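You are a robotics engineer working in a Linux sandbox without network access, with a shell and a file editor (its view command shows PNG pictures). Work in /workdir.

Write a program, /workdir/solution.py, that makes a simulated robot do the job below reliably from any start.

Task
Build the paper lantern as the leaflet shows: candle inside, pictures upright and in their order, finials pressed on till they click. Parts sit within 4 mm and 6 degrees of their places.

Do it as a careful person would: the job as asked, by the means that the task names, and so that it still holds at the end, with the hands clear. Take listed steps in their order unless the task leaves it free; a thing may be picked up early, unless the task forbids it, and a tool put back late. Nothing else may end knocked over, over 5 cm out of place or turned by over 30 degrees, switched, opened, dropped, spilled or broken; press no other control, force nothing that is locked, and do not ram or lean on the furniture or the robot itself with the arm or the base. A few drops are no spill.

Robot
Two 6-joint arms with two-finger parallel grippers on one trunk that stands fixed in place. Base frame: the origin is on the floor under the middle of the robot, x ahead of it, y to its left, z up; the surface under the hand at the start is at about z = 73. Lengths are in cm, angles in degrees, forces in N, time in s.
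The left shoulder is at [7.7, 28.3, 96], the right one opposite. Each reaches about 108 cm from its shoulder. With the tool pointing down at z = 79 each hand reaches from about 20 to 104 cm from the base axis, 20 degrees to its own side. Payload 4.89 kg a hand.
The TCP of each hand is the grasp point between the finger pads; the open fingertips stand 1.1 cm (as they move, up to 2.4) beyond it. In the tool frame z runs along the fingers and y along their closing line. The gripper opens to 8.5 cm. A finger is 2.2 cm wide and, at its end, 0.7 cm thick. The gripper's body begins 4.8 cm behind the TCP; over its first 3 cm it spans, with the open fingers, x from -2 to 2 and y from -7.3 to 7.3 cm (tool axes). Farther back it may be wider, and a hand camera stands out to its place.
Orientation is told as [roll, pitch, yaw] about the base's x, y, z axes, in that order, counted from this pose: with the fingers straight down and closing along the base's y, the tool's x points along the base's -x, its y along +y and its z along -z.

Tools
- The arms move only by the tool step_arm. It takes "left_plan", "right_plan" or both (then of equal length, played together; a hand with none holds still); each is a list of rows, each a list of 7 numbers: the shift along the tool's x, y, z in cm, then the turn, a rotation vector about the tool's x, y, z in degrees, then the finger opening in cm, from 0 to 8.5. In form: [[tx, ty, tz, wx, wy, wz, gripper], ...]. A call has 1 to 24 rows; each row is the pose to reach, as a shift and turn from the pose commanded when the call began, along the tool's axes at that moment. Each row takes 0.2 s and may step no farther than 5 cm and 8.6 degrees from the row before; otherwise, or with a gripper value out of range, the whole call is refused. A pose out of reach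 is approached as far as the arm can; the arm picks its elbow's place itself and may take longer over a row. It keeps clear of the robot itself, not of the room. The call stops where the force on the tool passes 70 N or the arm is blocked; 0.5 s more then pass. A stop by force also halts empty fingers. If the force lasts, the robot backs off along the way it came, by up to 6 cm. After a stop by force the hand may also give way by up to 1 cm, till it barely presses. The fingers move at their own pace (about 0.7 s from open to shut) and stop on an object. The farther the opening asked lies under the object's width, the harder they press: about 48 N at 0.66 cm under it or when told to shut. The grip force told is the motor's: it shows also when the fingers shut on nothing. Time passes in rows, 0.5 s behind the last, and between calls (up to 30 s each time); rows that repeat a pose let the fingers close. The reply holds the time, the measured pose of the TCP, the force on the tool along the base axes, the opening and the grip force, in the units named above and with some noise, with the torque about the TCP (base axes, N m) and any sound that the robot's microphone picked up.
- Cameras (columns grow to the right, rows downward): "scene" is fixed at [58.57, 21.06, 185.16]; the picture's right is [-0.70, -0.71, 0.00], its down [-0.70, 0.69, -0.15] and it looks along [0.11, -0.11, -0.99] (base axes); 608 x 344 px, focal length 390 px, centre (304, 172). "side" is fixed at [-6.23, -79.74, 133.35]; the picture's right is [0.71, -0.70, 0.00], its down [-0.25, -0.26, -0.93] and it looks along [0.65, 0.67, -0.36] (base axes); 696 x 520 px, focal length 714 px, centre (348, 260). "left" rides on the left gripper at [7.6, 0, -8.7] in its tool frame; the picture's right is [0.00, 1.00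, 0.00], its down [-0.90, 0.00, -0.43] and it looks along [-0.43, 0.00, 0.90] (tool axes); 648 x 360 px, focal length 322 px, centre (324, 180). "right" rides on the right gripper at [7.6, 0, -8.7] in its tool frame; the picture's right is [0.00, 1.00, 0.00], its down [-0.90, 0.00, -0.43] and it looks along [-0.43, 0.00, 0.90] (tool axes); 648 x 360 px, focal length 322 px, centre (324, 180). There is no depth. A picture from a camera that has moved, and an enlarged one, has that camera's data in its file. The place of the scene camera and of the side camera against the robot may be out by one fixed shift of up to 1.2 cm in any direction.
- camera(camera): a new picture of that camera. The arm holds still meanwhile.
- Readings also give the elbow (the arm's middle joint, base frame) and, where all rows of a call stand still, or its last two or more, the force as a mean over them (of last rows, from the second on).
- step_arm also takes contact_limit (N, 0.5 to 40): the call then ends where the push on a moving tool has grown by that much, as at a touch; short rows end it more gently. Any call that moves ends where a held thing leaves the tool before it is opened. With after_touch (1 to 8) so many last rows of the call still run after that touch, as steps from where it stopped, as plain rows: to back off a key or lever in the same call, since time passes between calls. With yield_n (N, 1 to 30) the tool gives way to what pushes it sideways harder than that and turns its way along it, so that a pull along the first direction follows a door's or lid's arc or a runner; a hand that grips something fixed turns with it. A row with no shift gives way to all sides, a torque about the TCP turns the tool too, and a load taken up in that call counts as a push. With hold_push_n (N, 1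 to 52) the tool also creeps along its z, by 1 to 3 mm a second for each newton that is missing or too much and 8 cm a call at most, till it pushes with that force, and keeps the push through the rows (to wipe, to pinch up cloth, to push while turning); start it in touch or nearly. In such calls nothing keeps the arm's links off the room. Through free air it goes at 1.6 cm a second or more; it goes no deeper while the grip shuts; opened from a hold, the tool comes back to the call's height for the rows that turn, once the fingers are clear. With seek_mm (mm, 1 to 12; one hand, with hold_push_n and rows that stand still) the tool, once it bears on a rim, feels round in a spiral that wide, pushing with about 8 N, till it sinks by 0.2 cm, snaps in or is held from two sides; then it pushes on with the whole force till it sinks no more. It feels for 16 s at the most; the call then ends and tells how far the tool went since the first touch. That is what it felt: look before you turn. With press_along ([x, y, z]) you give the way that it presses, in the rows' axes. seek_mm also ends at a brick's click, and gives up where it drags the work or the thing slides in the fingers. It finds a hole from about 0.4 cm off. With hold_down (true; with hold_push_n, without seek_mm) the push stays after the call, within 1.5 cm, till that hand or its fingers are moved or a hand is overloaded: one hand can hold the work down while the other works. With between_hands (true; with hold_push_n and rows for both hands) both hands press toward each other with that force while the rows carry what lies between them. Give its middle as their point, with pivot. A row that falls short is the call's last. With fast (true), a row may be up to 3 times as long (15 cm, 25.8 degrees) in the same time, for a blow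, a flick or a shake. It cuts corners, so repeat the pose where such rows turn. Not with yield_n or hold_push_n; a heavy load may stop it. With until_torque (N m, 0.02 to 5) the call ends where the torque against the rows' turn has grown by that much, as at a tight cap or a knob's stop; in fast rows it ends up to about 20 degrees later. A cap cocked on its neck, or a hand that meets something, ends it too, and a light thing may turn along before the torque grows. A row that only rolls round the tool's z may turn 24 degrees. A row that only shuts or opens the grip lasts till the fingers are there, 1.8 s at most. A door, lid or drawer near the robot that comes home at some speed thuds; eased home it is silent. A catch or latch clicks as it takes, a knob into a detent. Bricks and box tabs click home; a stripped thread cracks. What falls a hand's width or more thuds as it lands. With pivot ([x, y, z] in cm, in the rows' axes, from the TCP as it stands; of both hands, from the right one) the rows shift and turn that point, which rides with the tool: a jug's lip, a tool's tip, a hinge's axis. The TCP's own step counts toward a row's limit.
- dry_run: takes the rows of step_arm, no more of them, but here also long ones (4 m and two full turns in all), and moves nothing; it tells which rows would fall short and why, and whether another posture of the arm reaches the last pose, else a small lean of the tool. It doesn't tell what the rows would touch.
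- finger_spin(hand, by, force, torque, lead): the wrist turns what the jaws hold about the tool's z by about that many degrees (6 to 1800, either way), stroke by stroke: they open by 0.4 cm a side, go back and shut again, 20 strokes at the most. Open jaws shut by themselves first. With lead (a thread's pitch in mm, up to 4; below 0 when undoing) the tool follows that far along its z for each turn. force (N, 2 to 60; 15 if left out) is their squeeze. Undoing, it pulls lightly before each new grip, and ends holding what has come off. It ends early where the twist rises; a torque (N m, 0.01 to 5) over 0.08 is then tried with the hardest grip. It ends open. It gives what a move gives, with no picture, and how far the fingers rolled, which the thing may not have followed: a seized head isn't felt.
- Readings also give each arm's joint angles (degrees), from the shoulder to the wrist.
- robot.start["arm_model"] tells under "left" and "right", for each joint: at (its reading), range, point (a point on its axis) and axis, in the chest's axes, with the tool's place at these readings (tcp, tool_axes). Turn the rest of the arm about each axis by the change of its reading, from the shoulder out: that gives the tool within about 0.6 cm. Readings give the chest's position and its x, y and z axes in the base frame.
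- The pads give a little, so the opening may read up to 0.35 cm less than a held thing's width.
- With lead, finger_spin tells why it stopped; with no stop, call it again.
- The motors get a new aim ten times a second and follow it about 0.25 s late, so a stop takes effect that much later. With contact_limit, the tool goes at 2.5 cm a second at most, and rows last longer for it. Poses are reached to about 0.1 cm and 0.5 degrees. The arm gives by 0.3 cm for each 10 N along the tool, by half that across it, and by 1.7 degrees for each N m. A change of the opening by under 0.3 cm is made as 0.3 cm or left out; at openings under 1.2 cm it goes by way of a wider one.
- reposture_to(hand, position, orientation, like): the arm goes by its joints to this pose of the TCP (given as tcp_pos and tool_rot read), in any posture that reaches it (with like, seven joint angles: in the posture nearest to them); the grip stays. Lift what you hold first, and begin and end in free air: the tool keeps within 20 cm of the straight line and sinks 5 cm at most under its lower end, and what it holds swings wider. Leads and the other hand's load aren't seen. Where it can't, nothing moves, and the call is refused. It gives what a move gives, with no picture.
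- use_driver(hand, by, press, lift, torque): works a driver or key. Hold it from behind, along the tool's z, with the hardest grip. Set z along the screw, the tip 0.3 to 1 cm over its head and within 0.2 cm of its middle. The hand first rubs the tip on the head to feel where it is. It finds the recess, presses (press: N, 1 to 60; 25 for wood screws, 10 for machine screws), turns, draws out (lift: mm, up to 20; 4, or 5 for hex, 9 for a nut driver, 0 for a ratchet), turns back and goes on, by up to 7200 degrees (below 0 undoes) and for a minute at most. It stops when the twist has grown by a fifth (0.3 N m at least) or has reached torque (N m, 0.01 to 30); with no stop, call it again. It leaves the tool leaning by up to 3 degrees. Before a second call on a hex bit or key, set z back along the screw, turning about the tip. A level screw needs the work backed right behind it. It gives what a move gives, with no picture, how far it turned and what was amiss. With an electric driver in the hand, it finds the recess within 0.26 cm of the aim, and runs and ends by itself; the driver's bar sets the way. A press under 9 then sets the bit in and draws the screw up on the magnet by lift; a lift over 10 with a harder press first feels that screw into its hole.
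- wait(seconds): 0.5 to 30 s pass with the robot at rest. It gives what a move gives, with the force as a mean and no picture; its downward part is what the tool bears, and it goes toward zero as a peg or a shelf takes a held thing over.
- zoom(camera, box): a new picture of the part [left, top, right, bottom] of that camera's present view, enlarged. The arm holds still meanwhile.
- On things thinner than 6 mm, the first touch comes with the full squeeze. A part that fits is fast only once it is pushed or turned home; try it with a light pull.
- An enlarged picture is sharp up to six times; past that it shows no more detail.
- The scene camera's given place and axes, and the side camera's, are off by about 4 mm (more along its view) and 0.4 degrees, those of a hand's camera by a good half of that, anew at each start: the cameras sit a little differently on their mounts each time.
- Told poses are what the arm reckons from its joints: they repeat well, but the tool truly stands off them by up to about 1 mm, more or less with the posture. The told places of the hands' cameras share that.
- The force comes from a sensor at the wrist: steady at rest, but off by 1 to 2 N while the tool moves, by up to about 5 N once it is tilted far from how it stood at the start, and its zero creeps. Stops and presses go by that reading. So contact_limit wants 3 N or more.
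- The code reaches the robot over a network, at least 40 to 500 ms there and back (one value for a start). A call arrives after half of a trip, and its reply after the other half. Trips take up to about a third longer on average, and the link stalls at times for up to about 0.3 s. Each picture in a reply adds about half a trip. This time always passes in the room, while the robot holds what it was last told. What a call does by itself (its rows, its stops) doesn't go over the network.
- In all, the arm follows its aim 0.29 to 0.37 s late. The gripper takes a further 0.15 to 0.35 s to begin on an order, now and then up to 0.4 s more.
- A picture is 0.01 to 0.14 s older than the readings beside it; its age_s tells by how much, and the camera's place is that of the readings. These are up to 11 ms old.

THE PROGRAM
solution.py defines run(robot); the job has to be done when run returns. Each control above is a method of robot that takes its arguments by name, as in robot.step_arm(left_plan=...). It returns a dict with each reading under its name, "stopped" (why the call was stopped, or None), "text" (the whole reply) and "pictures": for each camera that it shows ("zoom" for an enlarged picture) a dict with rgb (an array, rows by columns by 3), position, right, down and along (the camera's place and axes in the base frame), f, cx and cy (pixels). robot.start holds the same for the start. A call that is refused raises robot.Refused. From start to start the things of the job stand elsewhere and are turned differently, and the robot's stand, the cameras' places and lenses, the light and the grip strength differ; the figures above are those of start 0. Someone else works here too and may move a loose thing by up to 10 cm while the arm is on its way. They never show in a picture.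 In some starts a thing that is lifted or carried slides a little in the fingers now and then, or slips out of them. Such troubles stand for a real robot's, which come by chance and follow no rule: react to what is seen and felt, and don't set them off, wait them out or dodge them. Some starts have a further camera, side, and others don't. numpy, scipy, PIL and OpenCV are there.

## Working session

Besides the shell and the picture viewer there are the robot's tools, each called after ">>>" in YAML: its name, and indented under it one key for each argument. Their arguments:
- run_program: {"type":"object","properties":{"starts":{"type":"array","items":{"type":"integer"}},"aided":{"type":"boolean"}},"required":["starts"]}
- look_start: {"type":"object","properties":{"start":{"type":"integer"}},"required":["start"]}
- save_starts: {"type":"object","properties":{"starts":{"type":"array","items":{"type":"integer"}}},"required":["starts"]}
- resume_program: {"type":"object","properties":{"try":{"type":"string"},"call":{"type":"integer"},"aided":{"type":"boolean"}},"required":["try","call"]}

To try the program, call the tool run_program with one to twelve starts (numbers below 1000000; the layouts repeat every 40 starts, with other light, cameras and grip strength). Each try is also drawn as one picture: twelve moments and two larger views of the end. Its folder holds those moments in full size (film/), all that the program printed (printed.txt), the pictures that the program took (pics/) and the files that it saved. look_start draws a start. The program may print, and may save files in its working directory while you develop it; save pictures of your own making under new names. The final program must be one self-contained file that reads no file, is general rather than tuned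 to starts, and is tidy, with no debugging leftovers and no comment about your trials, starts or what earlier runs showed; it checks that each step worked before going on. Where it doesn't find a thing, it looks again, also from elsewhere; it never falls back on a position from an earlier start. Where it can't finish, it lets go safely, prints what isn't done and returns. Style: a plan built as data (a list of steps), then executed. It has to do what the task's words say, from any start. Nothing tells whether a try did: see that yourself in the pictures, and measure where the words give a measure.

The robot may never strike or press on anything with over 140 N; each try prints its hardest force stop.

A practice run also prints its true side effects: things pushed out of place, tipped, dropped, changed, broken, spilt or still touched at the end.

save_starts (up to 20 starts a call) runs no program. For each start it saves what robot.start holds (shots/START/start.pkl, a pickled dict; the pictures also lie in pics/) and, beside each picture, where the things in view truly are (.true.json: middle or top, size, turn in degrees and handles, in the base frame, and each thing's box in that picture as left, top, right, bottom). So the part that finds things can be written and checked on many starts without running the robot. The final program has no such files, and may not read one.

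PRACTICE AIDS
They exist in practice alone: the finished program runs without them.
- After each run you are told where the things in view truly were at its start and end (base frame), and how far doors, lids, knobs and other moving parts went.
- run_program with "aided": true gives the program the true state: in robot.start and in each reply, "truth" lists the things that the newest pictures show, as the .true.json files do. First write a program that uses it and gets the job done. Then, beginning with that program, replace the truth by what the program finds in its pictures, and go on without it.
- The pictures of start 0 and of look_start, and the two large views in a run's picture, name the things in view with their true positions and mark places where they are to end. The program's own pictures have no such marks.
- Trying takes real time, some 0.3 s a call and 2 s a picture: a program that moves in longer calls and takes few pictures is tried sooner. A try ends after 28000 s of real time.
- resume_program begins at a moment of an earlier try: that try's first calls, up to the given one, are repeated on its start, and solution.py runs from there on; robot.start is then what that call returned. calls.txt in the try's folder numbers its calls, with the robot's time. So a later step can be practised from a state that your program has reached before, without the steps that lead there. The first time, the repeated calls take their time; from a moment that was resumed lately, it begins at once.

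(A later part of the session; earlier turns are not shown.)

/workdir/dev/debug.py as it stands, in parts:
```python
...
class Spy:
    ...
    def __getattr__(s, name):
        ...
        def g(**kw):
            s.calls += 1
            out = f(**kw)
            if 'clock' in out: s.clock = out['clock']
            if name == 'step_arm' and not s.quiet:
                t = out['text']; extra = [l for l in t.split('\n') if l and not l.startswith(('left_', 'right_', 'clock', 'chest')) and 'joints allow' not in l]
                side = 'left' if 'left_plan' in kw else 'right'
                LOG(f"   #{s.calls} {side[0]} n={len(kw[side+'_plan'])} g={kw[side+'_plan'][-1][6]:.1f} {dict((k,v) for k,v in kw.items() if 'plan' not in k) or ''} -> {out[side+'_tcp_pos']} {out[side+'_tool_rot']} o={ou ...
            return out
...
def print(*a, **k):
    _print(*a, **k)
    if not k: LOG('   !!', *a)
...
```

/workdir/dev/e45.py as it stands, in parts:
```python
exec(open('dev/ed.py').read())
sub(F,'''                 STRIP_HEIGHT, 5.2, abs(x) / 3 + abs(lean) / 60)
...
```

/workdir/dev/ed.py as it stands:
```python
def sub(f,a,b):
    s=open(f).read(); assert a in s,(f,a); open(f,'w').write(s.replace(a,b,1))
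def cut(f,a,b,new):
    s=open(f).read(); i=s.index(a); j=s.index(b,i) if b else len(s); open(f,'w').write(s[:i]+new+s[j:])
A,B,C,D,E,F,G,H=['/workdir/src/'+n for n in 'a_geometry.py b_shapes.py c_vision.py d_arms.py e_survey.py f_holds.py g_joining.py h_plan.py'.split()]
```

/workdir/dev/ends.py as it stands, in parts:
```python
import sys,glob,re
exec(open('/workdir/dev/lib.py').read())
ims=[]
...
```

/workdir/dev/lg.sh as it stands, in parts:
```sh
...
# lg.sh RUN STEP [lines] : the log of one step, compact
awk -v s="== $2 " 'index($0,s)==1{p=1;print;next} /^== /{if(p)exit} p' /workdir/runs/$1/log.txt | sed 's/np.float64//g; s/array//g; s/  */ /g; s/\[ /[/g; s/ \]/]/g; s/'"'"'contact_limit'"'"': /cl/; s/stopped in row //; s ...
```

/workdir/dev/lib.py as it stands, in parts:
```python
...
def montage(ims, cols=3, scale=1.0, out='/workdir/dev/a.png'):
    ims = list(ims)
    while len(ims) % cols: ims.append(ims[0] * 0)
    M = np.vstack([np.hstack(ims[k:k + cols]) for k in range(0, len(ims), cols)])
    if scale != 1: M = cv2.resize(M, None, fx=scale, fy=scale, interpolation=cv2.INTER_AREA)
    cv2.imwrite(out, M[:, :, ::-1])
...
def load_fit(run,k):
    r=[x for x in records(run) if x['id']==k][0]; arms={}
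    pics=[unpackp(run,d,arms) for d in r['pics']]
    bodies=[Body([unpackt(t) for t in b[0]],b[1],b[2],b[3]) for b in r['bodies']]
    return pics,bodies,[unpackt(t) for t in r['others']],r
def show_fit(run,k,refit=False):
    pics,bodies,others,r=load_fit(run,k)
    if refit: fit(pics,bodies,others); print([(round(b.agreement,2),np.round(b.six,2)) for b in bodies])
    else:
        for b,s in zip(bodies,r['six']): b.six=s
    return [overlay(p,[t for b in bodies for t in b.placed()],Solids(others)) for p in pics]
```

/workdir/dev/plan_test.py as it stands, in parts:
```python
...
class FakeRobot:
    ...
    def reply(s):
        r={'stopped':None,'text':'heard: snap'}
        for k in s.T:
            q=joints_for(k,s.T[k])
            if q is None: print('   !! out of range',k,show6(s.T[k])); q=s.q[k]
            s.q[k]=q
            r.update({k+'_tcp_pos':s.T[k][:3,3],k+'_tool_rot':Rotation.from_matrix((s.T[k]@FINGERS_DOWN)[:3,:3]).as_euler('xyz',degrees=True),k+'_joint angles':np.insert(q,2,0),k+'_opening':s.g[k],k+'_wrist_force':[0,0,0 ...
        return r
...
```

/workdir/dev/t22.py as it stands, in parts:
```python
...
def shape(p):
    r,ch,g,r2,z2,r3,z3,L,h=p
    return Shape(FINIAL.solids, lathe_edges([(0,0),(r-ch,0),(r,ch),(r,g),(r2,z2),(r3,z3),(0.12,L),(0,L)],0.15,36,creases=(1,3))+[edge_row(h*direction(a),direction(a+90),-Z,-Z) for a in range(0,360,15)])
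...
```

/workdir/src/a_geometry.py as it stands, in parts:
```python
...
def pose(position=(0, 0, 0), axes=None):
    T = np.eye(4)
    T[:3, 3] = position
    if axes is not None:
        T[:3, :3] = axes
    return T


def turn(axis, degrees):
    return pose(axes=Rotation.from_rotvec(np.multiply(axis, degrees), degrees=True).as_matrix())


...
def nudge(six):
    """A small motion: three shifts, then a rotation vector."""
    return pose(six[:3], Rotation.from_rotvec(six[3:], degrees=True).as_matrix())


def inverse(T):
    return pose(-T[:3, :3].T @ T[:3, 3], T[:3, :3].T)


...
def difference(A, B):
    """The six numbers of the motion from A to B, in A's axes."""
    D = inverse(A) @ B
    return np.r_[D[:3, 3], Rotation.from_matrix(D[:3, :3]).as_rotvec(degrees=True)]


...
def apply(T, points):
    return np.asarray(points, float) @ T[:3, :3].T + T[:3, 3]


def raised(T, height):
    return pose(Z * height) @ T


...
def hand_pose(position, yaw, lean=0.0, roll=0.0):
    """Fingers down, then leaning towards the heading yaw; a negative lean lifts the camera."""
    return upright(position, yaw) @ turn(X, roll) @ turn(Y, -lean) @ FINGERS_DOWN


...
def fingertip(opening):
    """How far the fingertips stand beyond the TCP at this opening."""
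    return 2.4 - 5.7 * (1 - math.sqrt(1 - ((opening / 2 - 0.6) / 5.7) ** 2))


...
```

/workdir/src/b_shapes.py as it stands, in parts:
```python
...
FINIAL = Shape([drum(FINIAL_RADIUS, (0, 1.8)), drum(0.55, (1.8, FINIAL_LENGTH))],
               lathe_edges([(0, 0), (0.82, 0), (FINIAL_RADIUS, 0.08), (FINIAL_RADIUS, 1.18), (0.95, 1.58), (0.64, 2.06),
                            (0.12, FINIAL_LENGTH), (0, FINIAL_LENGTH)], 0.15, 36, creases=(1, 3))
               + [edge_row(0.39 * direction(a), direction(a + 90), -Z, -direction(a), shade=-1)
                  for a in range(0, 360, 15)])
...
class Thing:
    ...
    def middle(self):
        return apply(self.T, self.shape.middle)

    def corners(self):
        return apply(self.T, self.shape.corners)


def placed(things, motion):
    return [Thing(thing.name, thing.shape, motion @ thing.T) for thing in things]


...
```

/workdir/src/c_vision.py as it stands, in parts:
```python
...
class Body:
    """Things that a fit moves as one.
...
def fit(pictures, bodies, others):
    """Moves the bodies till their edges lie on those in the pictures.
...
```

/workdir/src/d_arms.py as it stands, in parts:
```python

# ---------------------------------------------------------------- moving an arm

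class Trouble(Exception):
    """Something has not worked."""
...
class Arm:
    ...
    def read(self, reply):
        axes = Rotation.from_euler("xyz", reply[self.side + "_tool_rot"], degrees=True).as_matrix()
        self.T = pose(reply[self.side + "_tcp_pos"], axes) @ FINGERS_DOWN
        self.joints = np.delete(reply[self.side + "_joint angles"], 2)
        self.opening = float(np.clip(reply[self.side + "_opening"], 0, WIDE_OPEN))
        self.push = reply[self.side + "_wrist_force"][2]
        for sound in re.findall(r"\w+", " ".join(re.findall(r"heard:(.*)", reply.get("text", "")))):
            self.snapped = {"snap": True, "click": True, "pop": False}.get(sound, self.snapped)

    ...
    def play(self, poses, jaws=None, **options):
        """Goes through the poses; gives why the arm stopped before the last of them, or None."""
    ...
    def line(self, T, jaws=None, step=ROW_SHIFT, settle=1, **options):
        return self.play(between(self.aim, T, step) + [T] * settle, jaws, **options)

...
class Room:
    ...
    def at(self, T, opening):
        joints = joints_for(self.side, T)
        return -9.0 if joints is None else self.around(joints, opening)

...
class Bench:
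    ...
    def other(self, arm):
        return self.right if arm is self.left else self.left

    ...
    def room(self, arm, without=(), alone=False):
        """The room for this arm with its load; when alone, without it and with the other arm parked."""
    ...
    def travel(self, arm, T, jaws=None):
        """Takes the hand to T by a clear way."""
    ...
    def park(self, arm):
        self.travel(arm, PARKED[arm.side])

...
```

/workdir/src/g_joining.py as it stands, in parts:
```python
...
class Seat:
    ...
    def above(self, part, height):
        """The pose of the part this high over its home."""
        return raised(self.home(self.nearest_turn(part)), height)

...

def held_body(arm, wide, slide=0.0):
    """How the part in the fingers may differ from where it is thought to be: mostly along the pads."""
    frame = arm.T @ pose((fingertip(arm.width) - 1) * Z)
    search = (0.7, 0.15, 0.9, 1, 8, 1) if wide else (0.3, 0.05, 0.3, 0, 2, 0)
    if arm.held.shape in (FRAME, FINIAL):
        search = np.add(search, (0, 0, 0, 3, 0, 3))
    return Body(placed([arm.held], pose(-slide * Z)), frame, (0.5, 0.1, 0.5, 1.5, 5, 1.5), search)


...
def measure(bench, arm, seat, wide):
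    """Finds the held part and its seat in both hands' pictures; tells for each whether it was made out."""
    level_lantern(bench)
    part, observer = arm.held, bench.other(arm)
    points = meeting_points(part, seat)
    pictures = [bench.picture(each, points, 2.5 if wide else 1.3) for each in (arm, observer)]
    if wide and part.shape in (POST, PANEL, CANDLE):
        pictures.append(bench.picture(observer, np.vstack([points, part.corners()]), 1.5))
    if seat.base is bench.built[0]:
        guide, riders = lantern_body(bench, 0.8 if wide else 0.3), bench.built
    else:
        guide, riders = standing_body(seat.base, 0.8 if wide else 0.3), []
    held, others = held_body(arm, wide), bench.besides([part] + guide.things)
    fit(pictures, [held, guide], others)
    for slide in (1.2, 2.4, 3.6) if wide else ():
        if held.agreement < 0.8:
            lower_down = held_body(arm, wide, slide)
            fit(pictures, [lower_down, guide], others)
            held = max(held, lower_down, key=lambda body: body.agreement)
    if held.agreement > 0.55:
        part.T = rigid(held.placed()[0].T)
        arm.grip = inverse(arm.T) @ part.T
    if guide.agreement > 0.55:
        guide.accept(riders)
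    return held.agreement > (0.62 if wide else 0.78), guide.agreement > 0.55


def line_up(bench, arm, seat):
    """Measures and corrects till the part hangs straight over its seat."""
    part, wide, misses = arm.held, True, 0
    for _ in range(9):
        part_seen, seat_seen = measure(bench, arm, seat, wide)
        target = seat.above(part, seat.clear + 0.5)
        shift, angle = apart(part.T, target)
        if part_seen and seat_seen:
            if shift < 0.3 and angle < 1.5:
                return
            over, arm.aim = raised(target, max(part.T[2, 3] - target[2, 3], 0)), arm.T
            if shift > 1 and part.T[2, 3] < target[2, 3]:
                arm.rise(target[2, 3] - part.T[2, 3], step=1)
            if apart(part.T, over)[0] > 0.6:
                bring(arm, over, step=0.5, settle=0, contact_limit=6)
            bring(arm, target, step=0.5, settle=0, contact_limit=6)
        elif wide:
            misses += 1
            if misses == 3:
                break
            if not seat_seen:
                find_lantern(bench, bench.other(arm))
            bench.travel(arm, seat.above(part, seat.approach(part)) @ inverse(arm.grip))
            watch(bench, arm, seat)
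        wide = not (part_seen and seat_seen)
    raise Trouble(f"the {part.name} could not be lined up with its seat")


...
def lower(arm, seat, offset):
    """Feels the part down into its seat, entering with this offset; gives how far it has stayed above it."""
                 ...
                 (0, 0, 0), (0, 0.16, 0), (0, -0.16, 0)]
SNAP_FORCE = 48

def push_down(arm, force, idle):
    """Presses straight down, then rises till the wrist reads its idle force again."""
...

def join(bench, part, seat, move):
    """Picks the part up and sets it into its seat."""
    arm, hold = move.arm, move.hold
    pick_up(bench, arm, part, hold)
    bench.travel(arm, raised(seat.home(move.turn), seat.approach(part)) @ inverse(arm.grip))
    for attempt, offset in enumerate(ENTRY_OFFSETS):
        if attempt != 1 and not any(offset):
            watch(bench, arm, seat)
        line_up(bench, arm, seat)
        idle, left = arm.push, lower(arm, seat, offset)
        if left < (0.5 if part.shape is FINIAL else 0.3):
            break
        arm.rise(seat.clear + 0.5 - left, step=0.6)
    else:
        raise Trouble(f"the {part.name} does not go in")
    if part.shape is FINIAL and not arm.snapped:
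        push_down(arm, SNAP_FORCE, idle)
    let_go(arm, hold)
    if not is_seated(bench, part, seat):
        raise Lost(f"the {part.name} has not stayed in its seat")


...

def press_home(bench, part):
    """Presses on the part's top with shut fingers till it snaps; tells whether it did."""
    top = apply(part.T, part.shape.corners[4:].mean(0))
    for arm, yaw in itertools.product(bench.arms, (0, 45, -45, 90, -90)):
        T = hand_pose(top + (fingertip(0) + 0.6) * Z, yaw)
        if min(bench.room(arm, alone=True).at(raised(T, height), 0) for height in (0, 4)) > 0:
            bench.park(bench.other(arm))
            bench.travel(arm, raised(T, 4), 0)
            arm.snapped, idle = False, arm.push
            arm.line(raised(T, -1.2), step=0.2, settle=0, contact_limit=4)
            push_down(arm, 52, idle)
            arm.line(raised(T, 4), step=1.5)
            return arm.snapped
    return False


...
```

```bash
cd /workdir; cmp() { sed 's/np.float64//g; s/array//g; s/  */ /g; s/\[ /[/g; s/ \]/]/g; s/'"'"'contact_limit'"'"': /cl/; s/stopped in row //; s/, /,/g; s/.press_along.*}/}/; s/(left hand): the force on the tool changed/touch/' | cut -c1-140; }; grep -h -B12 -A3 -m1 "heard: pop" runs/023_start122/log.txt | cmp; echo;  grep -h -B9 -A1 -m1 "heard: pop" runs/023_start125/log.txt | cmp; echo; grep -h "lower finial" runs/023*/log.txt | awk '{printf "%s ",$4}'; echo;  grep -h "lower finial" runs/019*/log.txt | awk '{printf "%s ",$4}'; echo; grep -B48 -m1 "could not be lined" runs/023_start123/log.txt | head -22 | cmp
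```

```text
 #582 l n=16 g=0.0 -> [65.15,18.53,98.81] [-0.4,78.6,54.5] o=1.84 F=[0.4,0.9,3.7] 
 #583 r n=17 g=8.5 -> [67.47,4.9,107.08] [0.7,-52.7,104.1] o=8.52 F=[0.6,0.9,-1.8] 
 fit173 [181,182] finial 0.97 [0.07 0.04 -0.22 0.03 3.19 0.17] | plinth+ 0.83 [0.1 0.05 -0.06 0. 0. -0.47]
 #586 l n=3 g=0.0 {cl6} -> [65.19,18.41,97.28] [-2.3,76.0,53.1] o=1.84 F=[0.5,0.8,3.7] 
 fit174 [183,184] finial 0.98 [0.02 -0. -0.03 0.08 0.4 0.07] | plinth+ 0.83 [0.01 0.03 -0.05 0. 0. 0.05]
 hover 1 calls [0.02 0. -0.06 0.2 -0.1 -0.08]
 #590 l n=12 g=0.0 {cl8} -> [65.19,18.42,96.28] [-1.6,75.3,53.8] o=1.84 F=[-0.2,1.1,3.7] 
 #591 l n=12 g=0.0 {cl7} -> [65.18,18.39,95.9] [-1.5,75.4,53.8] o=1.84 F=[0.2,1.0,5.5] 10 touch 
 lower finial left 0.25 (0,0,0)
 #592 l n=8 g=0.0 {'hold_push_n': 48,} -> [65.18,18.43,95.58] [-1.2,76.5,54.4] o=1.84 F=[-1.7,2.3,49.2] heard: snap
 #593 l n=1 g=0.0 -> [65.15,18.38,95.6] [-0.9,76.1,54.6] o=1.84 F=[-1.0,1.8,16.5] 
 #594 l n=1 g=0.0 -> [65.1,18.39,95.61] [-1.2,76.0,54.3] o=1.84 F=[-0.7,0.8,7.7] 
 #595 l n=1 g=0.0 -> [65.11,18.4,95.66] [-1.6,75.3,53.9] o=1.84 F=[0.5,1.1,6.5] heard: pop
 #596 l n=1 g=0.0 -> [65.12,18.37,95.76] [-1.6,75.3,53.9] o=1.84 F=[-0.2,1.2,4.0] 
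 #597 l n=2 g=4.0 -> [65.12,18.38,95.76] [-1.6,75.3,53.9] o=4.0 F=[0.0,1.0,3.1] 
 #598 l n=5 g=4.0 -> [68.71,23.51,97.46] [-1.6,75.3,53.9] o=4.0 F=[-0.3,0.6,4.0] 

 fit205 [171,172] finial 0.93 [0.07 0.02 -0.09 -0.03 -0.97 -0.04] | plinth+ 0.88 [-0.03 -0.02 0.1 0. 0. -0.51]
 #532 l n=3 g=0.0 {cl6} -> [62.16,3.74,97.6] [-1.0,-78.3,-20.8] o=1.84 F=[-0.1,-2.5,2.2] 
 fit206 [173,174] finial 0.97 [0.01 0. -0.03 0.01 -0.29 -0.16] | plinth+ 0.90 [-0.04 0.03 0.12 0. 0. 0.25]
 hover 1 calls [0.01 0.03 -0. -0.17 0.04 0.02]
 #536 l n=13 g=0.0 {cl8} -> [62.14,3.71,96.54] [-2.0,-77.6,-19.8] o=1.84 F=[-0.1,-2.8,2.4] 
 #537 l n=12 g=0.0 {cl7} -> [62.08,3.73,96.09] [-2.1,-78.1,-19.7] o=1.84 F=[0.2,-2.7,3.1] 12 touch 
 lower finial left 0.15 (0,0,0)
 #538 l n=8 g=0.0 {'hold_push_n': 48,} -> [62.04,3.71,95.48] [-0.5,-80.7,-21.2] o=1.84 F=[0.2,-3.4,48.0] heard: snap
 #539 l n=1 g=0.0 -> [62.13,3.68,95.51] [-0.4,-79.8,-21.3] o=1.84 F=[-0.8,-3.2,24.8] 
 #540 l n=1 g=0.0 -> [62.19,3.68,95.56] [-0.7,-78.5,-21.2] o=1.84 F=[-1.3,-3.1,14.3] heard: pop
 #541 l n=1 g=0.0 -> [62.15,3.68,95.58] [-0.6,-78.2,-21.2] o=1.84 F=[-0.3,-2.5,9.5] 

0.22 0.15 0.24 0.25 0.15 0.23 0.17 0.19 0.18 0.20 0.18 0.20 0.16 0.21 0.15 0.17 0.14 0.19 0.17 0.16 0.18 0.22 0.16 0.15 0.18 0.18 0.18 0.15 0.16 0.23 0.17 0.21 0.16 0.20 0.23 0.20 0.18 0.17 0.20 0.18 0.17 0.18 0.19 0.17 0.13 0.15 1.40 1.44 1.43 0.16 0.22 
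0.22 0.17 0.18 0.22 0.14 0.20 0.19 0.21 0.21 0.22 0.16 0.20 0.19 0.18 1.25 1.27 1.30 1.34 1.24 1.28 1.26 1.33 0.25 0.20 0.22 0.22 0.17 0.14 0.24 0.17 0.20 0.18 0.21 0.17 1.25 0.18 0.21 0.15 0.21 0.09 0.18 0.10 0.22 0.23 0.17 0.19 0.14 0.14 0.19 0.19 1.04 0.18 0.25 0.19 
 #554 l n=5 g=4.0 -> [70.38,39.75,82.34] [-0.1,-15.0,89.9] o=4.0 F=[0.2,1.6,-1.4] 
 move finial ((1.64),'left',([-1.81,0. ,1.79,0. ,-79. ,0.]),315) 0.2s
 #555 l n=14 g=6.5 -> [72.35,42.0,82.51] [0.1,11.1,0.2] o=6.53 F=[0.1,-0.7,-1.0] 
 fit211 [170] finial 0.93 [0.02 -0.05 0. 0. 0. -1.07]
 fit212 [170] finial 0.69 [-0. -0.04 0. 0. 0. -3.67]
 #557 l n=3 g=4.0 -> [72.34,41.85,82.52] [0.1,11.1,-1.1] o=4.0 F=[0.7,0.6,-1.0] 
 #558 l n=18 g=4.0 {cl7} -> [71.09,41.99,76.1] [0.1,11.1,-1.1] o=4.0 F=[1.4,-0.1,-0.4] 
 fit213 [171] finial 0.95 [-0.02 0.03 -0. 0. 0. -0.2]
 #560 l n=2 g=0.0 -> [71.09,41.98,76.11] [0.1,11.1,-1.1] o=1.85 F=[1.5,-0.3,-0.7] 
 #561 l n=9 g=0.0 {cl15} -> [71.11,41.95,80.15] [0.1,11.1,-1.1] o=1.85 F=[1.2,-0.3,-2.1] 
 #562 l n=17 g=0.0 -> [63.81,7.77,98.9] [-1.0,-79.0,-54.8] o=1.85 F=[-2.6,-4.8,1.3] 
 #563 r n=13 g=8.5 -> [55.87,-2.71,107.01] [-0.2,-52.5,45.0] o=8.52 F=[-1.5,-1.3,-0.9] 
 fit214 [172,173] finial 0.58 [-0.01 -0.05 0.22 0.09 -2.69 -0.02] | plinth+ 0.93 [-0.01 0.06 -0.03 0. 0. -0.29]
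 fit215 [172,173] finial 0.35 [0.01 0.01 0.09 -0.02 1.19 -0.03] | plinth+ 0.93 [-0.01 0.01 -0.04 0. 0. -0.36]
 fit216 [172,173] finial 0.30 [0.07 0.01 -0.09 -0.04 -1.56 0.14] | plinth+ 0.95 [0.04 0.03 -0.03 0. 0. -0.6]
 fit217 [172,173] finial 0.63 [0.59 -0.11 -0.46 0.38 0.87 -1.05] | plinth+ 0.87 [0.19 0.16 -0.01 0. 0. -0.4]
 #566 l n=4 g=0.0 -> [63.83,7.77,101.61] [-1.0,-79.0,-54.7] o=1.85 F=[-1.5,-5.3,0.1] 
 #567 l n=2 g=0.0 {cl6} -> [64.42,7.48,101.58] [5.4,-79.9,-61.1] o=1.85 F=[-1.7,-5.5,0.9] 
 #568 l n=1 g=0.0 {cl6} -> [64.42,7.49,101.58] [5.5,-79.9,-61.1] o=1.85 F=[-1.7,-5.5,0.5] 
 fit218 [174,175] finial 0.47 [0.17 -0.03 0.25 0.09 -1.19 -0.46] | plinth+ 0.89 [-0.15 -0.02 -0.02 0. 0. -0.24]
 fit219 [176,177] finial 0.48 [0.18 -0.03 0.23 0.09 -1. -0.47] | plinth+ 0.88 [0. -0.06 -0.01 0. 0. -0.11]
 fit220 [176,177] finial 0.50 [-0.05 -0.05 -0.01 0.08 2.08 -0.71] | plinth+ 0.92 [0.01 -0.06 -0.01 0. 0. -0.11]
```

```bash
cd /workdir; python - <<'E'
exec(open('dev/lib.py').read())
ims=show_fit('023_start123',214)+show_fit('023_start133',170)
import re
L=open('runs/023_start133/log.txt').read().split('\n'); i=[k for k,l in enumerate(L) if 'left 1.40' in l][0]
print('\n'.join(re.sub(' +',' ',l)[:130] for l in L[i-9:i+1]))
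montage(ims,2,0.9)
E
```

```text
 fit161 [165, 166] finial 0.82 [-0. -0.02 0.08 0. 4.97 -0.05] | plinth+ 0.90 [ 0.09 0.08 -0.11 0. 0. 0.09]
 #524 l n=4 g=0.0 {'contact_limit': 6} -> [66.55, 11.33, 97.0] [170.9, -88.5, -160.1] o=1.83 F=[1.8, -1.7, -0.8] 
 fit162 [167, 168] finial 0.82 [-0.03 -0.01 0.09 -0. 3.24 0.09] | plinth+ 0.87 [ 0.01 0.04 -0.07 0. 0. 0.31]
 #527 l n=1 g=0.0 {'contact_limit': 6} -> [66.45, 11.22, 96.99] [176.5, -86.0, -165.7] o=1.83 F=[1.8, -1.5, -0.3] 
 fit163 [169, 170] finial 0.82 [-0. -0.02 -0.01 0.03 2.86 -0.08] | plinth+ 0.86 [ 0.01 -0.06 -0.06 0. 0. -0.38]
 #530 l n=2 g=0.0 {'contact_limit': 6} -> [66.56, 11.34, 96.83] [179.2, -82.7, -168.3] o=1.83 F=[2.2, -1.5, -0.7] 
 fit164 [171, 172] finial 0.83 [-0.02 -0.01 0.01 -0.07 -1.17 -0.68] | plinth+ 0.85 [ 0.02 0.04 -0.05 0. 0. 0.35]
 hover 4 calls [ 0.04 0.03 0.01 -0.36 0.3 -0.07]
 #537 l n=13 g=0.0 {'contact_limit': 8} -> [66.52, 11.31, 96.61] [176.5, -84.1, -165.7] o=1.83 F=[2.1, -1.7, 0.5] stopped in row 8
 lower finial left 1.40 (0, 0, 0)
```

View /workdir/dev/a.png

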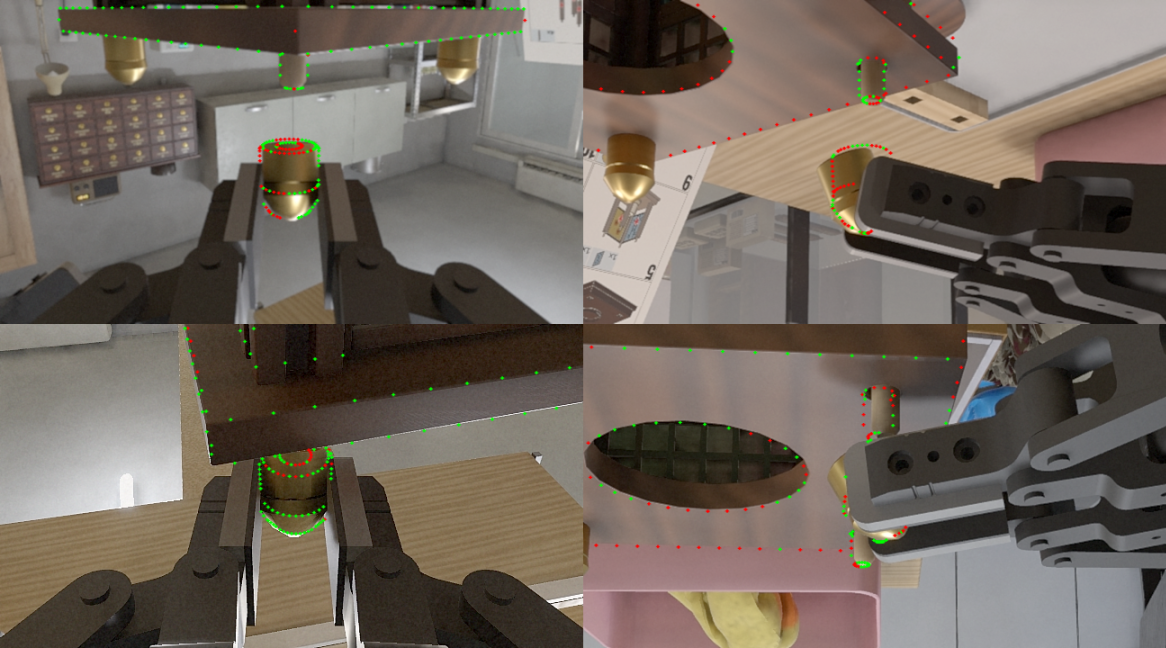

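```bash
cd /workdir; python - <<'E'
exec(open('dev/ed.py').read())
sub(G,"def held_body(arm, wide, slide=0.0):","def held_body(arm, wide, slide=0.0, twist=0.0):")
sub(G,"    return Body(placed([arm.held], pose(-slide * Z)), frame, (0.5, 0.1, 0.5, 1.5, 5, 1.5), search)",
"""    slip = pose(-slide * Z) @ frame @ turn(Y, twist) @ inverse(frame)
    return Body(placed([arm.held], slip), frame, (0.5, 0.1, 0.5, 1.5, 5, 1.5), search)""")
sub(G,'''    for slide in (1.2, 2.4, 3.6) if wide else ():
        if held.agreement < 0.8:
            lower_down = held_body(arm, wide, slide)
            fit(pictures, [lower_down, guide], others)
            held = max(held, lower_down, key=lambda body: body.agreement)
''','''    slides = [(slide, 0) for slide in (1.2, 2.4, 3.6) if slide < 2 * part.shape.middle[2] - 1.5]
    for slide, twist in slides + [(0, twist) for twist in (15, -15, 30, -30, 45, -45)] if wide else ():
        if held.agreement < (0.9 if part.shape is FINIAL else 0.8):
            slipped = held_body(arm, wide, slide, twist)
            fit(pictures, [slipped, guide], others)
            if slipped.agreement > held.agreement + 0.03 and slipped.in_view > 0.6 * held.in_view:
                held = slipped
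''')
sub(G,'''                return
            over, arm.aim''','''                return
            if angle > 10 and bench.room(arm, [part], alone=True).at(seat.above(part, 0.3) @ inverse(arm.grip), arm.width) < 0:
                raise Trouble(f"the {part.name} has turned in the fingers")
            over, arm.aim''')
cut(G,"SNAP_FORCE = 48","def join(",'''

''')
sub(G,'''        idle, left = arm.push, lower(arm, seat, offset)
''','''        left = lower(arm, seat, offset)
''')
sub(G,'''    if part.shape is FINIAL and not arm.snapped:
        push_down(arm, SNAP_FORCE, idle)
''','')
cut(G,"def press_home(","# -------",'''SNAP_FORCE = 52


def press_home(bench, part):
    """Presses on the part's top with shut fingers till it snaps; tells whether it did."""
    top = apply(part.T, part.shape.corners[4:].mean(0))
    for arm, yaw in itertools.product(bench.arms, (0, 45, -45, 90, -90)):
        T = hand_pose(top + fingertip(0) * Z, yaw)
        if min(bench.room(arm, alone=True).at(raised(T, height), 0) for height in (0.6, 4.6)) > 0:
            bench.park(bench.other(arm))
            bench.travel(arm, raised(T, 4.6), 0)
            arm.snapped = False
            arm.line(raised(T, 1.2), step=1.2, contact_limit=6)
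            hover_over = raised(T, 1.2) @ nudge(0.7 * difference(arm.T, raised(T, 1.2)))
            arm.line(hover_over)
            if arm.line(raised(hover_over, -1.7), step=0.2, settle=0, contact_limit=4):
                arm.play([arm.aim] * 8, hold_push_n=SNAP_FORCE)
            arm.line(raised(T, 4.6), step=1.0)
            return arm.snapped
    return False


''')
E
grep -h -B4 -A9 -m1 "'hold_push_n': 52" runs/023_start122/log.txt | sed 's/  */ /g; s/.press_along.*}/}/' | cut -c1-150; grep -h -B1 "'hold_push_n': 52" runs/023_*/log.txt | grep -v "^--" | sed 's/  */ /g; s/.press_along.*}/}/' | awk '/hold_push/{print prev " => " $0} {prev=$0}' | sed -E 's/.*-> \[([^]]*)\].*(stopped|F=).* => .*-> \[([^]]*)\].*F=(\[[^]]*\])(.*)/\1 > \3 \4\5/' | head -22
```

```text
 #600 r n=17 g=8.5 -> [49.87, -47.92, 113.13] [0.1, 0.6, -0.3] o=8.52 F=[0.7, 0.7, 0.3] 
 #601 l n=17 g=0.0 -> [64.33, 17.12, 103.41] [-0.1, 0.1, 0.0] o=0.0 F=[0.6, 0.5, 0.1] 
 #602 l n=21 g=0.0 {'contact_limit': 4} -> [64.3, 17.1, 99.31] [-0.1, 0.1, 0.0] o=0.0 F=[0.3, 0.2, 0.8] 
 #603 l n=6 g=0.0 {'contact_limit': 4} -> [64.33, 17.09, 98.92] [-0.1, 0.1, 0.0] o=0.0 F=[-0.3, -0.1, 1.3] stopped in row 5 (left hand): the force on 
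 #604 l n=8 g=0.0 {'hold_push_n': 52, } -> [64.56, 17.03, 98.74] [-0.5, -1.1, 0.0] o=0.0 F=[-0.9, 0.5, 51.4] heard: snap
 #605 l n=1 g=0.0 -> [64.51, 17.09, 98.75] [-0.3, -0.5, 0.0] o=0.0 F=[-0.5, 0.4, 29.0] 
 #606 l n=1 g=0.0 -> [64.46, 17.11, 98.76] [-0.2, -0.3, 0.0] o=0.0 F=[-0.5, 0.2, 16.5] 
 #607 l n=1 g=0.0 -> [64.36, 17.11, 98.79] [-0.2, -0.1, 0.0] o=0.0 F=[0.3, 0.4, 8.3] 
 #608 l n=1 g=0.0 -> [64.41, 17.1, 98.8] [-0.1, 0.0, 0.0] o=0.0 F=[0.1, 0.2, 4.2] 
 #609 l n=1 g=0.0 -> [64.41, 17.1, 98.81] [-0.1, 0.1, 0.0] o=0.0 F=[0.0, 0.3, 3.0] 
 #610 l n=1 g=0.0 -> [64.41, 17.1, 98.82] [-0.1, 0.1, 0.0] o=0.0 F=[0.1, 0.1, 0.7] 
 #611 l n=4 g=0.0 -> [64.21, 17.1, 103.3] [-0.1, 0.1, 0.0] o=0.0 F=[0.5, 0.4, -0.9] 
== 21 lid call 611 t=1152 real=1704
 move lid (np.float64(0.22), 'left', array([ -0.35, 0. , 4. , 0. , -15. , 0. ]), 345) 0.3s
64.33, 17.09, 98.92 > 64.56, 17.03, 98.74 [-0.9, 0.5, 51.4] heard: snap
62.85, -4.59, 98.88 > 63.02, -4.73, 98.7 [-1.7, 0.7, 52.1] heard: snap
64.82, 6.34, 98.9 > 64.93, 6.24, 98.68 [-3.3, 0.9, 51.0] heard: snap
63.93, 22.07, 98.83 > 64.13, 22.03, 98.64 [-2.2, -0.3, 53.3] heard: snap
62.52, -9.28, 98.95 > 62.6, -9.45, 98.75 [-1.8, 0.4, 52.1] heard: snap
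65.26, 1.29, 98.94 > 65.45, 1.21, 98.76 [-2.3, 0.3, 52.1] heard: snap
72.34, -8.32, 98.97 > 72.42, -8.38, 98.79 [-0.9, 0.8, 51.3] heard: snap
75.7, 2.16, 98.95 > 75.85, 2.14, 98.78 [-1.6, 0.6, 52.1] heard: snap
62.26, -18.08, 98.95 > 62.32, -18.24, 98.77 [-1.7, 1.0, 51.2] heard: snap
68.3, 11.58, 98.91 > 68.47, 11.51, 98.71 [-1.8, 0.3, 51.3] heard: snap
```

```bash
cd /workdir; python - <<'E'
exec(open('dev/ed.py').read())
sub(G,'''            arm.line(raised(T, 1.2), step=1.2, contact_limit=6)
            hover_over = raised(T, 1.2) @ nudge(0.7 * difference(arm.T, raised(T, 1.2)))
            arm.line(hover_over)
            if arm.line(raised(hover_over, -1.7), step=0.2, settle=0, contact_limit=4):
                arm.play([arm.aim] * 8, hold_push_n=SNAP_FORCE)
            arm.line(raised(T, 4.6), step=1.0)
''','''            if arm.line(raised(T, -0.7), step=0.2, settle=0, contact_limit=4):
                arm.play([arm.aim] * 8, hold_push_n=SNAP_FORCE)
            arm.line(raised(T, 6), step=0.6)
''')
sub(D,'''        self.push = reply[self.side + "_wrist_force"][2]
''','')
E
grep -n "\.push\b" src/*.py; sed -n '/^ENTRY_OFFSETS/,/^def is_seated/p' src/g_joining.py; python - <<'E'
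exec(open('/workdir/dev/lib.py').read())
# replay the two turned finials with the new hypotheses
for run,k in (('023_start123',214),('023_start133',161),('023_start133',170),('023_start122',173)):
    pics,bodies,others,r=load_fit(run,k); out=[]
    for tw in (0,15,-15,30,-30,45,-45):
        pics,bodies,others,r=load_fit(run,k); b=bodies[0]
        b.things=placed(b.things,b.origin@turn(Y,tw)@inverse(b.origin)); fit(pics,bodies,others)
        out.append(f'{tw}:{b.agreement:.2f}/{b.in_view}/{tw+b.six[4]:.0f}')
    print(run,k,*out)
E
```

```text
ENTRY_OFFSETS = [(0, 0, 0), (0, 0, 0), (0, 0.08, 0), (0, -0.08, 0), (0, 0, 0), (0.1, 0, 0), (-0.1, 0, 0),
                 (0, 0, 0), (0, 0.16, 0), (0, -0.16, 0)]


def join(bench, part, seat, move):
    """Picks the part up and sets it into its seat."""
    arm, hold = move.arm, move.hold
    pick_up(bench, arm, part, hold)
    bench.travel(arm, raised(seat.home(move.turn), seat.approach(part)) @ inverse(arm.grip))
    for attempt, offset in enumerate(ENTRY_OFFSETS):
        if attempt != 1 and not any(offset):
            watch(bench, arm, seat)
        line_up(bench, arm, seat)
        left = lower(arm, seat, offset)
        if left < (0.5 if part.shape is FINIAL else 0.3):
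            break
        arm.rise(seat.clear + 0.5 - left, step=0.6)
    else:
        raise Trouble(f"the {part.name} does not go in")
    let_go(arm, hold)
    if not is_seated(bench, part, seat):
        raise Lost(f"the {part.name} has not stayed in its seat")


def is_seated(bench, part, seat):
023_start123 214 0:0.58/163/-3 15:0.55/164/10 -15:0.87/132/-20 30:0.60/170/30 -30:0.80/128/-21 45:0.59/175/43 -45:0.65/118/-45
023_start133 161 0:0.82/129/5 15:0.77/137/16 -15:0.98/124/-18 30:0.68/140/31 -30:0.88/100/-28 45:0.77/113/46 -45:0.73/112/-43
023_start133 170 0:0.79/102/-0 15:0.72/112/17 -15:0.89/78/-22 30:0.74/124/32 -30:0.96/75/-28 45:0.74/144/47 -45:0.87/78/-44
023_start122 173 0:0.97/109/3 15:0.97/109/4 -15:0.79/98/-6 30:0.60/118/27 -30:0.61/99/-32 45:0.53/108/45 -45:0.64/97/-45
```

```bash
cd /workdir; cat > dev/cmp.sh <<'E'
sed 's/np.float64//g; s/array//g; s/  */ /g; s/\[ /[/g; s/ \]/]/g; s/'"'"'contact_limit'"'"': /cl/; s/stopped in row //; s/, /,/g; s/.press_along.*}/}/; s/(left hand): the force on the tool changed/touch/; s/(right hand): the force on the tool changed/touch/' | cut -c1-${1:-130}
E
chmod +x dev/cmp.sh; for r in 125 126 128; do grep -h -B7 -A6 -m1 '!! the finial' runs/023_start$r/log.txt | dev/cmp.sh 110; echo; done; grep -h -B6 -A14 -m1 '!! the finial' runs/023_start130/log.txt | dev/cmp.sh 110
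```

```text
 #507 l n=2 g=4.0 -> [70.33,54.08,76.87] [0.2,0.0,0.1] o=4.04 F=[0.1,-0.3,0.7] 
 #508 l n=5 g=4.0 -> [70.29,54.07,83.31] [0.2,0.0,0.1] o=4.04 F=[0.2,-0.6,-0.1] 
 move finial ((1.75),'left',([-1.81,0. ,1.79,0. ,-79. ,0.]),345) 0.2s
 move finial None 0.0s
 #509 l n=3 g=6.5 -> [72.19,54.05,82.49] [0.3,10.8,0.1] o=6.52 F=[-0.6,0.2,0.2] 
 fit183 [162] finial 0.36 [0.09 0.15 -0. 0. 0. -0.65]
 fit184 [162] finial 0.38 [0.04 0.12 0. 0. 0. -1.2]
 !! the finial is not as it was: looking for it
 #511 l n=2 g=6.5 -> [72.19,54.05,82.51] [0.3,10.7,0.1] o=6.52 F=[-0.6,0.2,0.2] 
 #512 r n=2 g=8.5 -> [49.98,-47.94,113.02] [-0.1,-0.1,0.0] o=8.52 F=[0.0,-0.5,-1.0] 
 #513 l n=4 g=8.5 -> [72.22,54.0,92.49] [0.4,5.6,0.1] o=8.52 F=[-0.3,0.0,-0.3] 
 fit185 [163] finial 0.39 [0.03 0.14 -0. 0. 0. 0.83]
 fit186 [163] finial 0.36 [-0. 0.11 -0. 0. 0. -1.83]
 #515 l n=5 g=8.5 -> [66.5,54.01,106.72] [0.2,0.6,0.0] o=8.52 F=[0.7,0.1,0.2] 

 #463 l n=19 g=6.5 -> [71.36,64.53,81.74] [0.0,-24.2,62.5] o=6.53 F=[-0.7,0.0,0.9] 
 fit144 [154] finial 0.99 [0.03 0.05 -0.02 0. 0. -0.12]
 fit145 [154] finial 0.72 [0.29 0.56 0. 0. 0. 0.33]
 #465 l n=3 g=4.0 -> [71.4,64.63,81.73] [0.0,-24.2,62.4] o=4.05 F=[-0.7,-0.1,0.4] 
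 #466 l n=18 g=4.0 {cl7} -> [72.62,66.95,75.78] [0.0,-24.2,62.4] o=4.05 F=[-1.1,-0.1,0.9] 
 fit146 [155] finial 0.30 [0.88 -0.42 0. 0. 0. -11.66]
 #468 l n=6 g=4.0 -> [71.36,64.54,81.73] [0.0,-24.2,62.4] o=4.05 F=[-0.9,-0.3,0.4] 
 !! the finial is not between the fingers: looking for it
 #469 l n=2 g=4.0 -> [71.36,64.55,81.71] [0.0,-24.2,62.4] o=4.05 F=[-0.8,0.0,0.4] 
 #470 r n=2 g=6.0 -> [50.14,-48.03,112.96] [0.1,0.0,0.2] o=6.0 F=[-0.4,-0.2,0.5] 
 #471 l n=13 g=8.5 -> [69.09,74.73,90.39] [-0.3,25.4,119.9] o=8.52 F=[0.3,-1.3,-0.6] 
 fit147 [156] finial 0.13 [-0.04 0.44 -0. 0. 0. 0.14]
 fit148 [156] finial 0.14 [0.12 0.51 -0. 0. 0. -0.18]
 #473 l n=18 g=8.5 -> [69.33,67.73,106.82] [0.1,0.4,-0.1] o=8.52 F=[-0.5,0.0,-0.3] 

 #450 l n=21 g=5.4 -> [76.77,38.37,82.69] [0.4,18.0,59.8] o=5.39 F=[-0.2,0.3,0.3] 
 #451 l n=2 g=5.4 -> [76.84,38.28,82.64] [0.4,18.0,59.7] o=5.39 F=[-0.7,-0.1,0.0] 
 fit145 [145] finial 0.99 [-0.14 -0.04 -0.01 0. 0. 0.32]
 fit146 [145] finial 0.67 [-0.13 -0.04 -0. 0. 0. -0.07]
 #453 l n=3 g=2.9 -> [76.75,38.23,82.52] [0.4,18.0,59.7] o=2.9 F=[-0.5,-0.1,-0.5] 
 #454 l n=18 g=2.9 {cl7} -> [75.7,36.58,76.47] [0.4,17.9,59.7] o=2.9 F=[0.4,1.0,3.1] 
 #455 l n=6 g=2.9 -> [76.7,38.25,82.51] [0.4,18.0,59.8] o=2.9 F=[-0.8,0.4,-0.6] 
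 !! the finial is not between the fingers: looking for it
 #456 l n=2 g=2.9 -> [76.7,38.25,82.6] [0.4,18.0,59.7] o=2.9 F=[-0.2,0.6,0.0] 
 #457 r n=2 g=8.5 -> [49.9,-47.93,112.99] [0.1,-0.3,-0.3] o=8.5 F=[0.0,0.1,-0.3] 
 #458 l n=4 g=8.5 -> [76.3,37.39,92.74] [0.7,5.5,59.8] o=8.5 F=[0.2,0.2,-0.1] 
 fit147 [146] finial 0.92 [-0.01 0.06 -0. 0. 0. 0.1]
 fit148 [146] finial 0.62 [-0.01 0.04 0. 0. 0. 2.26]
 #460 l n=6 g=8.5 -> [84.72,20.33,93.31] [0.4,-9.3,45.1] o=8.5 F=[-0.1,0.5,-0.9] 

 fit189 [181] finial 0.68 [-0.07 -0. -0. 0. 0. -1.]
 #564 l n=3 g=4.0 -> [67.19,8.85,82.99] [-0.3,0.0,-142.2] o=4.04 F=[-0.8,0.5,1.3] 
 #565 l n=18 g=4.0 {cl7} -> [67.17,8.81,76.46] [-0.3,0.0,-142.2] o=4.04 F=[-0.2,0.0,1.7] 
 fit190 [182] finial 0.93 [-0.01 -0.02 0.02 0. 0. 0.23]
 #567 l n=2 g=0.0 -> [67.23,8.78,76.6] [-0.1,0.1,-142.2] o=1.88 F=[-0.2,-0.4,4.3] 
 #568 l n=9 g=0.0 {cl15} -> [67.17,8.8,78.75] [-0.2,0.0,-142.2] o=0.0 F=[-0.2,-0.1,1.0] 5 (left hand): the hel
 !! the finial has left the fingers: looking for it
 #569 l n=2 g=2.5 -> [67.17,8.81,78.77] [-0.2,0.0,-142.2] o=2.48 F=[-0.3,-0.2,1.3] 
 #570 r n=2 g=8.5 -> [49.97,-48.0,113.0] [0.3,0.3,0.1] o=8.48 F=[0.8,0.6,0.2] 
 #571 l n=5 g=8.5 -> [65.5,7.82,92.48] [-0.1,5.4,-150.0] o=8.52 F=[0.0,0.3,1.5] 
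 fit191 [183] finial 0.21 [-0.73 -0.3 0. 0. 0. -5.23]
 fit192 [183] finial 0.19 [-0.45 -0.5 0. 0. 0. -11.03]
 #573 l n=21 g=8.5 -> [63.24,8.58,106.72] [0.0,0.5,0.0] o=8.52 F=[0.3,0.6,1.3] 
 likely FINIAL [184] (64.7,12.7,120):0.28 (60.3,-0.7,0):0.22 (60.3,8.3,0):0.21 (60.3,2.3,0):0.21 0.3s
 fit193 [185] sought 0.54 [-0.5 -0.18 -0. 0. 0. 2.97]
 fit194 [185] sought 0.47 [-0.46 0.32 -0. 0. 0. -7.22]
 fit195 [185] sought 0.60 [-0.08 -0.68 0. 0. 0. 21.2]
 fit196 [185] sought 0.59 [-0.19 -0.48 0. 0. 0. 6.81]
 fit197 [185] sought 0.52 [-0.48 -0.19 -0. 0. 0. -6.49]
 fit198 [185] sought 0.61 [-0.31 -0.32 -0. 0. 0. 0.43]
 fit199 [185] sought 0.43 [-0.04 0.1 0. 0. 0. 7.08]
```

```bash
cd /workdir; awk '/DROP strip/{p=1} p{print} /SKIP fit_strip/{exit}' runs/020_start115/log.txt | grep -v "sought 0.[0-7]\|likely\|g=8.5\|move strip None" | dev/cmp.sh 125 | awk '!/^ move/ || (n++%40==0) || 1' | grep -v "^ move" | head -60
```

```text
 !! DROP strip row 1/17
 #367 r n=5 g=2.5 -> [71.98,-19.48,95.9] [-0.4,0.1,-86.8] o=2.49 F=[1.1,-0.1,0.3] 
 #368 r n=2 g=0.0 -> [72.0,-19.49,95.9] [-0.4,0.1,-86.8] o=0.0 F=[1.2,-0.3,-0.3] 
 !! the strip has left the fingers: looking for it
 #370 r n=2 g=2.5 -> [72.0,-19.49,95.9] [-0.4,0.1,-86.8] o=2.49 F=[1.2,-0.1,0.2] 
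 fit138 [120] strip 0.64 [-0.73 0.78 0.01 -0.8 0. 0.09]
 fit169 [138] sought 0.81 [-0.16 -0.07 0. 0. 0. 0.02]
 fit170 [138] sought 0.81 [-0.16 -0.07 0. 0. 0. 0.02]
 fit171 [139] lid 0.94 [-0.02 0.01 0.01 0. 0. 0.]
 fit172 [140] finial 0.95 [0.05 0.04 -0.01 0. 0. -1.6]
 fit173 [140] finial 0.68 [0.04 0.03 -0. 0. 0. -0.52]
 fit174 [141] finial 0.94 [0.17 -0.1 0. 0. 0. -0.7]
 fit175 [142] finial 0.96 [0.09 -0.04 -0. 0. 0. 0.25]
 fit176 [142] finial 0.67 [0.09 -0.04 -0. 0. 0. -0.22]
 fit177 [143] finial 1.00 [-0.03 0.17 0. 0. 0. 1.05]
 #402 r n=13 g=3.9 -> [85.49,-32.61,83.18] [0.1,0.0,-86.9] o=3.87 F=[0.9,0.1,-0.1] 
 fit178 [144] strip 0.95 [0.2 -0.19 -0. 0.27 0. 0.25]
 #404 r n=3 g=1.4 -> [85.64,-32.33,83.19] [0.1,0.0,-86.8] o=1.35 F=[1.0,0.3,-0.1] 
 #405 r n=18 g=1.4 {cl7} -> [85.71,-32.35,76.68] [0.1,0.0,-86.8] o=1.35 F=[1.2,-0.1,0.3] 
 fit179 [145] strip 0.98 [0.03 -0.02 -0. -0.12 0. -0.12]
 #407 r n=2 g=0.0 -> [85.73,-32.34,76.69] [-0.5,-0.1,-86.8] o=0.48 F=[1.8,0.3,0.2] 
 #408 r n=9 g=0.0 {cl15} -> [85.7,-32.37,80.73] [-0.6,-0.1,-86.8] o=0.48 F=[1.3,0.1,-0.5] 
 #409 r n=15 g=0.0 -> [72.95,-5.54,100.23] [-0.4,0.0,-14.9] o=0.48 F=[1.4,0.0,-0.4] 
 fit180 [146,147] strip 0.98 [-0. -0.02 -0.01 0.43 0.13 0.57] | plinth+ 0.82 [-0.05 0.07 -0.05 0. 0. -0.04]
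 #413 r n=3 g=0.0 {cl6} -> [73.0,-5.6,98.99] [0.1,-0.2,-14.4] o=0.48 F=[1.4,0.5,-0.2] 
 fit181 [148,149] strip 0.99 [-0. -0.01 -0.01 0.12 -0.05 0.01] | plinth+ 0.89 [0.05 -0.06 -0.04 0. 0. 0.04]
 #416 r n=6 g=0.0 {cl4} -> [73.0,-5.61,96.68] [0.1,-0.2,-14.4] o=0.48 F=[1.3,-0.1,0.1] 
 hover 1 calls [-0.05 0.02 0.02 0.1 0.02 -0.15]
 #418 r n=13 g=0.0 {cl8} -> [73.04,-5.61,95.65] [0.1,-0.2,-14.4] o=0.48 F=[1.2,0.4,-0.1] 
 #419 r n=7 g=0.0 {cl10} -> [73.01,-5.64,93.12] [0.1,-0.2,-14.4] o=0.48 F=[1.3,0.5,-0.1] 
 #420 r n=10 g=0.0 {cl7} -> [73.01,-5.6,92.68] [0.1,-0.1,-14.4] o=0.48 F=[0.5,0.1,5.7] 
 lower strip left 0.04 (0,0,0)
 #421 r n=2 g=1.4 -> [73.01,-5.6,92.7] [0.1,-0.1,-14.4] o=1.41 F=[1.3,0.4,-0.2] 
 #422 r n=5 g=1.4 -> [72.97,-5.62,98.86] [0.1,-0.1,-14.4] o=1.41 F=[1.3,0.4,-1.0] 
 fit182 [150] strip 0.98 [-0.09 -0.1 0.08 0.12 0.01 0.13]
== 15 lattice strip 4 call 423 t=911 real=1319
 fit183 [151] lid 0.85 [0.01 -0.02 0.01 0. 0. 0.]
 fit184 [152] finial 0.95 [-0.11 -0.09 0. 0. 0. 1.15]
 fit185 [152] finial 0.69 [-0.1 -0.13 0. 0. 0. 4.25]
 fit186 [153] finial 0.99 [-0.03 -0.11 0. 0. 0. 0.58]
 fit187 [153] finial 0.65 [-0.02 -0.09 -0. 0. 0. 0.52]
 fit188 [154] finial 0.99 [0.11 -0.1 0. 0. 0. -0.42]
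 fit189 [155] finial 0.97 [0.14 -0.1 0. 0. 0. -0.09]
 #433 r n=17 g=7.1 -> [75.61,-36.83,81.31] [0.4,35.1,-95.4] o=7.08 F=[1.6,0.6,0.3] 
 fit190 [156] strip 0.64 [-0.34 -0.1 -0. 0. 0. -0.1]
 #435 r n=3 g=4.6 -> [75.22,-36.91,81.32] [0.4,35.1,-96.0] o=4.56 F=[1.9,0.6,0.0] 
 #436 r n=18 g=4.6 {cl7} -> [75.54,-33.16,76.03] [0.4,35.1,-95.9] o=4.56 F=[1.8,0.2,0.6] 
 fit191 [157] strip 0.90 [-0.81 -0.01 0. 0. 0. 0.13]
 #438 r n=4 g=4.6 {cl5} -> [74.84,-33.25,76.0] [0.4,35.1,-95.9] o=4.56 F=[1.7,0.3,0.4] 
 #439 r n=2 g=0.0 -> [74.76,-33.21,76.04] [0.4,35.1,-95.9] o=3.45 F=[1.9,-0.1,0.7] 
 #440 r n=10 g=0.0 {cl15} -> [74.81,-33.24,80.02] [0.4,35.1,-95.9] o=3.45 F=[1.6,0.5,-0.2] 
 #441 r n=21 g=0.0 -> [68.92,-48.88,83.38] [0.3,-55.0,-29.8] o=3.45 F=[2.6,1.3,-1.1] 
 #442 r n=1 g=0.0 -> [68.92,-48.88,83.38] [0.3,-55.0,-29.8] o=3.45 F=[2.1,1.3,-0.9] 
 #443 r n=18 g=0.0 {cl4} -> [68.97,-48.84,79.88] [0.3,-55.0,-29.9] o=3.45 F=[2.9,0.8,-0.4] 17 (right hand): the force on the 
 #444 r n=2 g=4.6 -> [68.96,-48.84,79.88] [0.3,-55.0,-29.9] o=4.65 F=[2.4,1.2,-0.8] 
 #445 r n=5 g=4.6 -> [64.29,-46.21,83.58] [0.4,-55.0,-29.9] o=4.65 F=[2.2,1.1,-1.2] 
 #446 r n=21 g=4.7 -> [67.43,-55.77,81.28] [6.3,53.5,-112.6] o=4.65 F=[1.8,0.7,0.0] 
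 #447 r n=2 g=4.7 -> [67.56,-55.91,81.59] [-0.2,56.0,-120.0] o=4.65 F=[2.0,0.5,0.1] 
 fit192 [158] strip 0.44 [-0.74 0.29 0. 0. 0. -1.11]
 !! the strip is not as it was: looking for it
```

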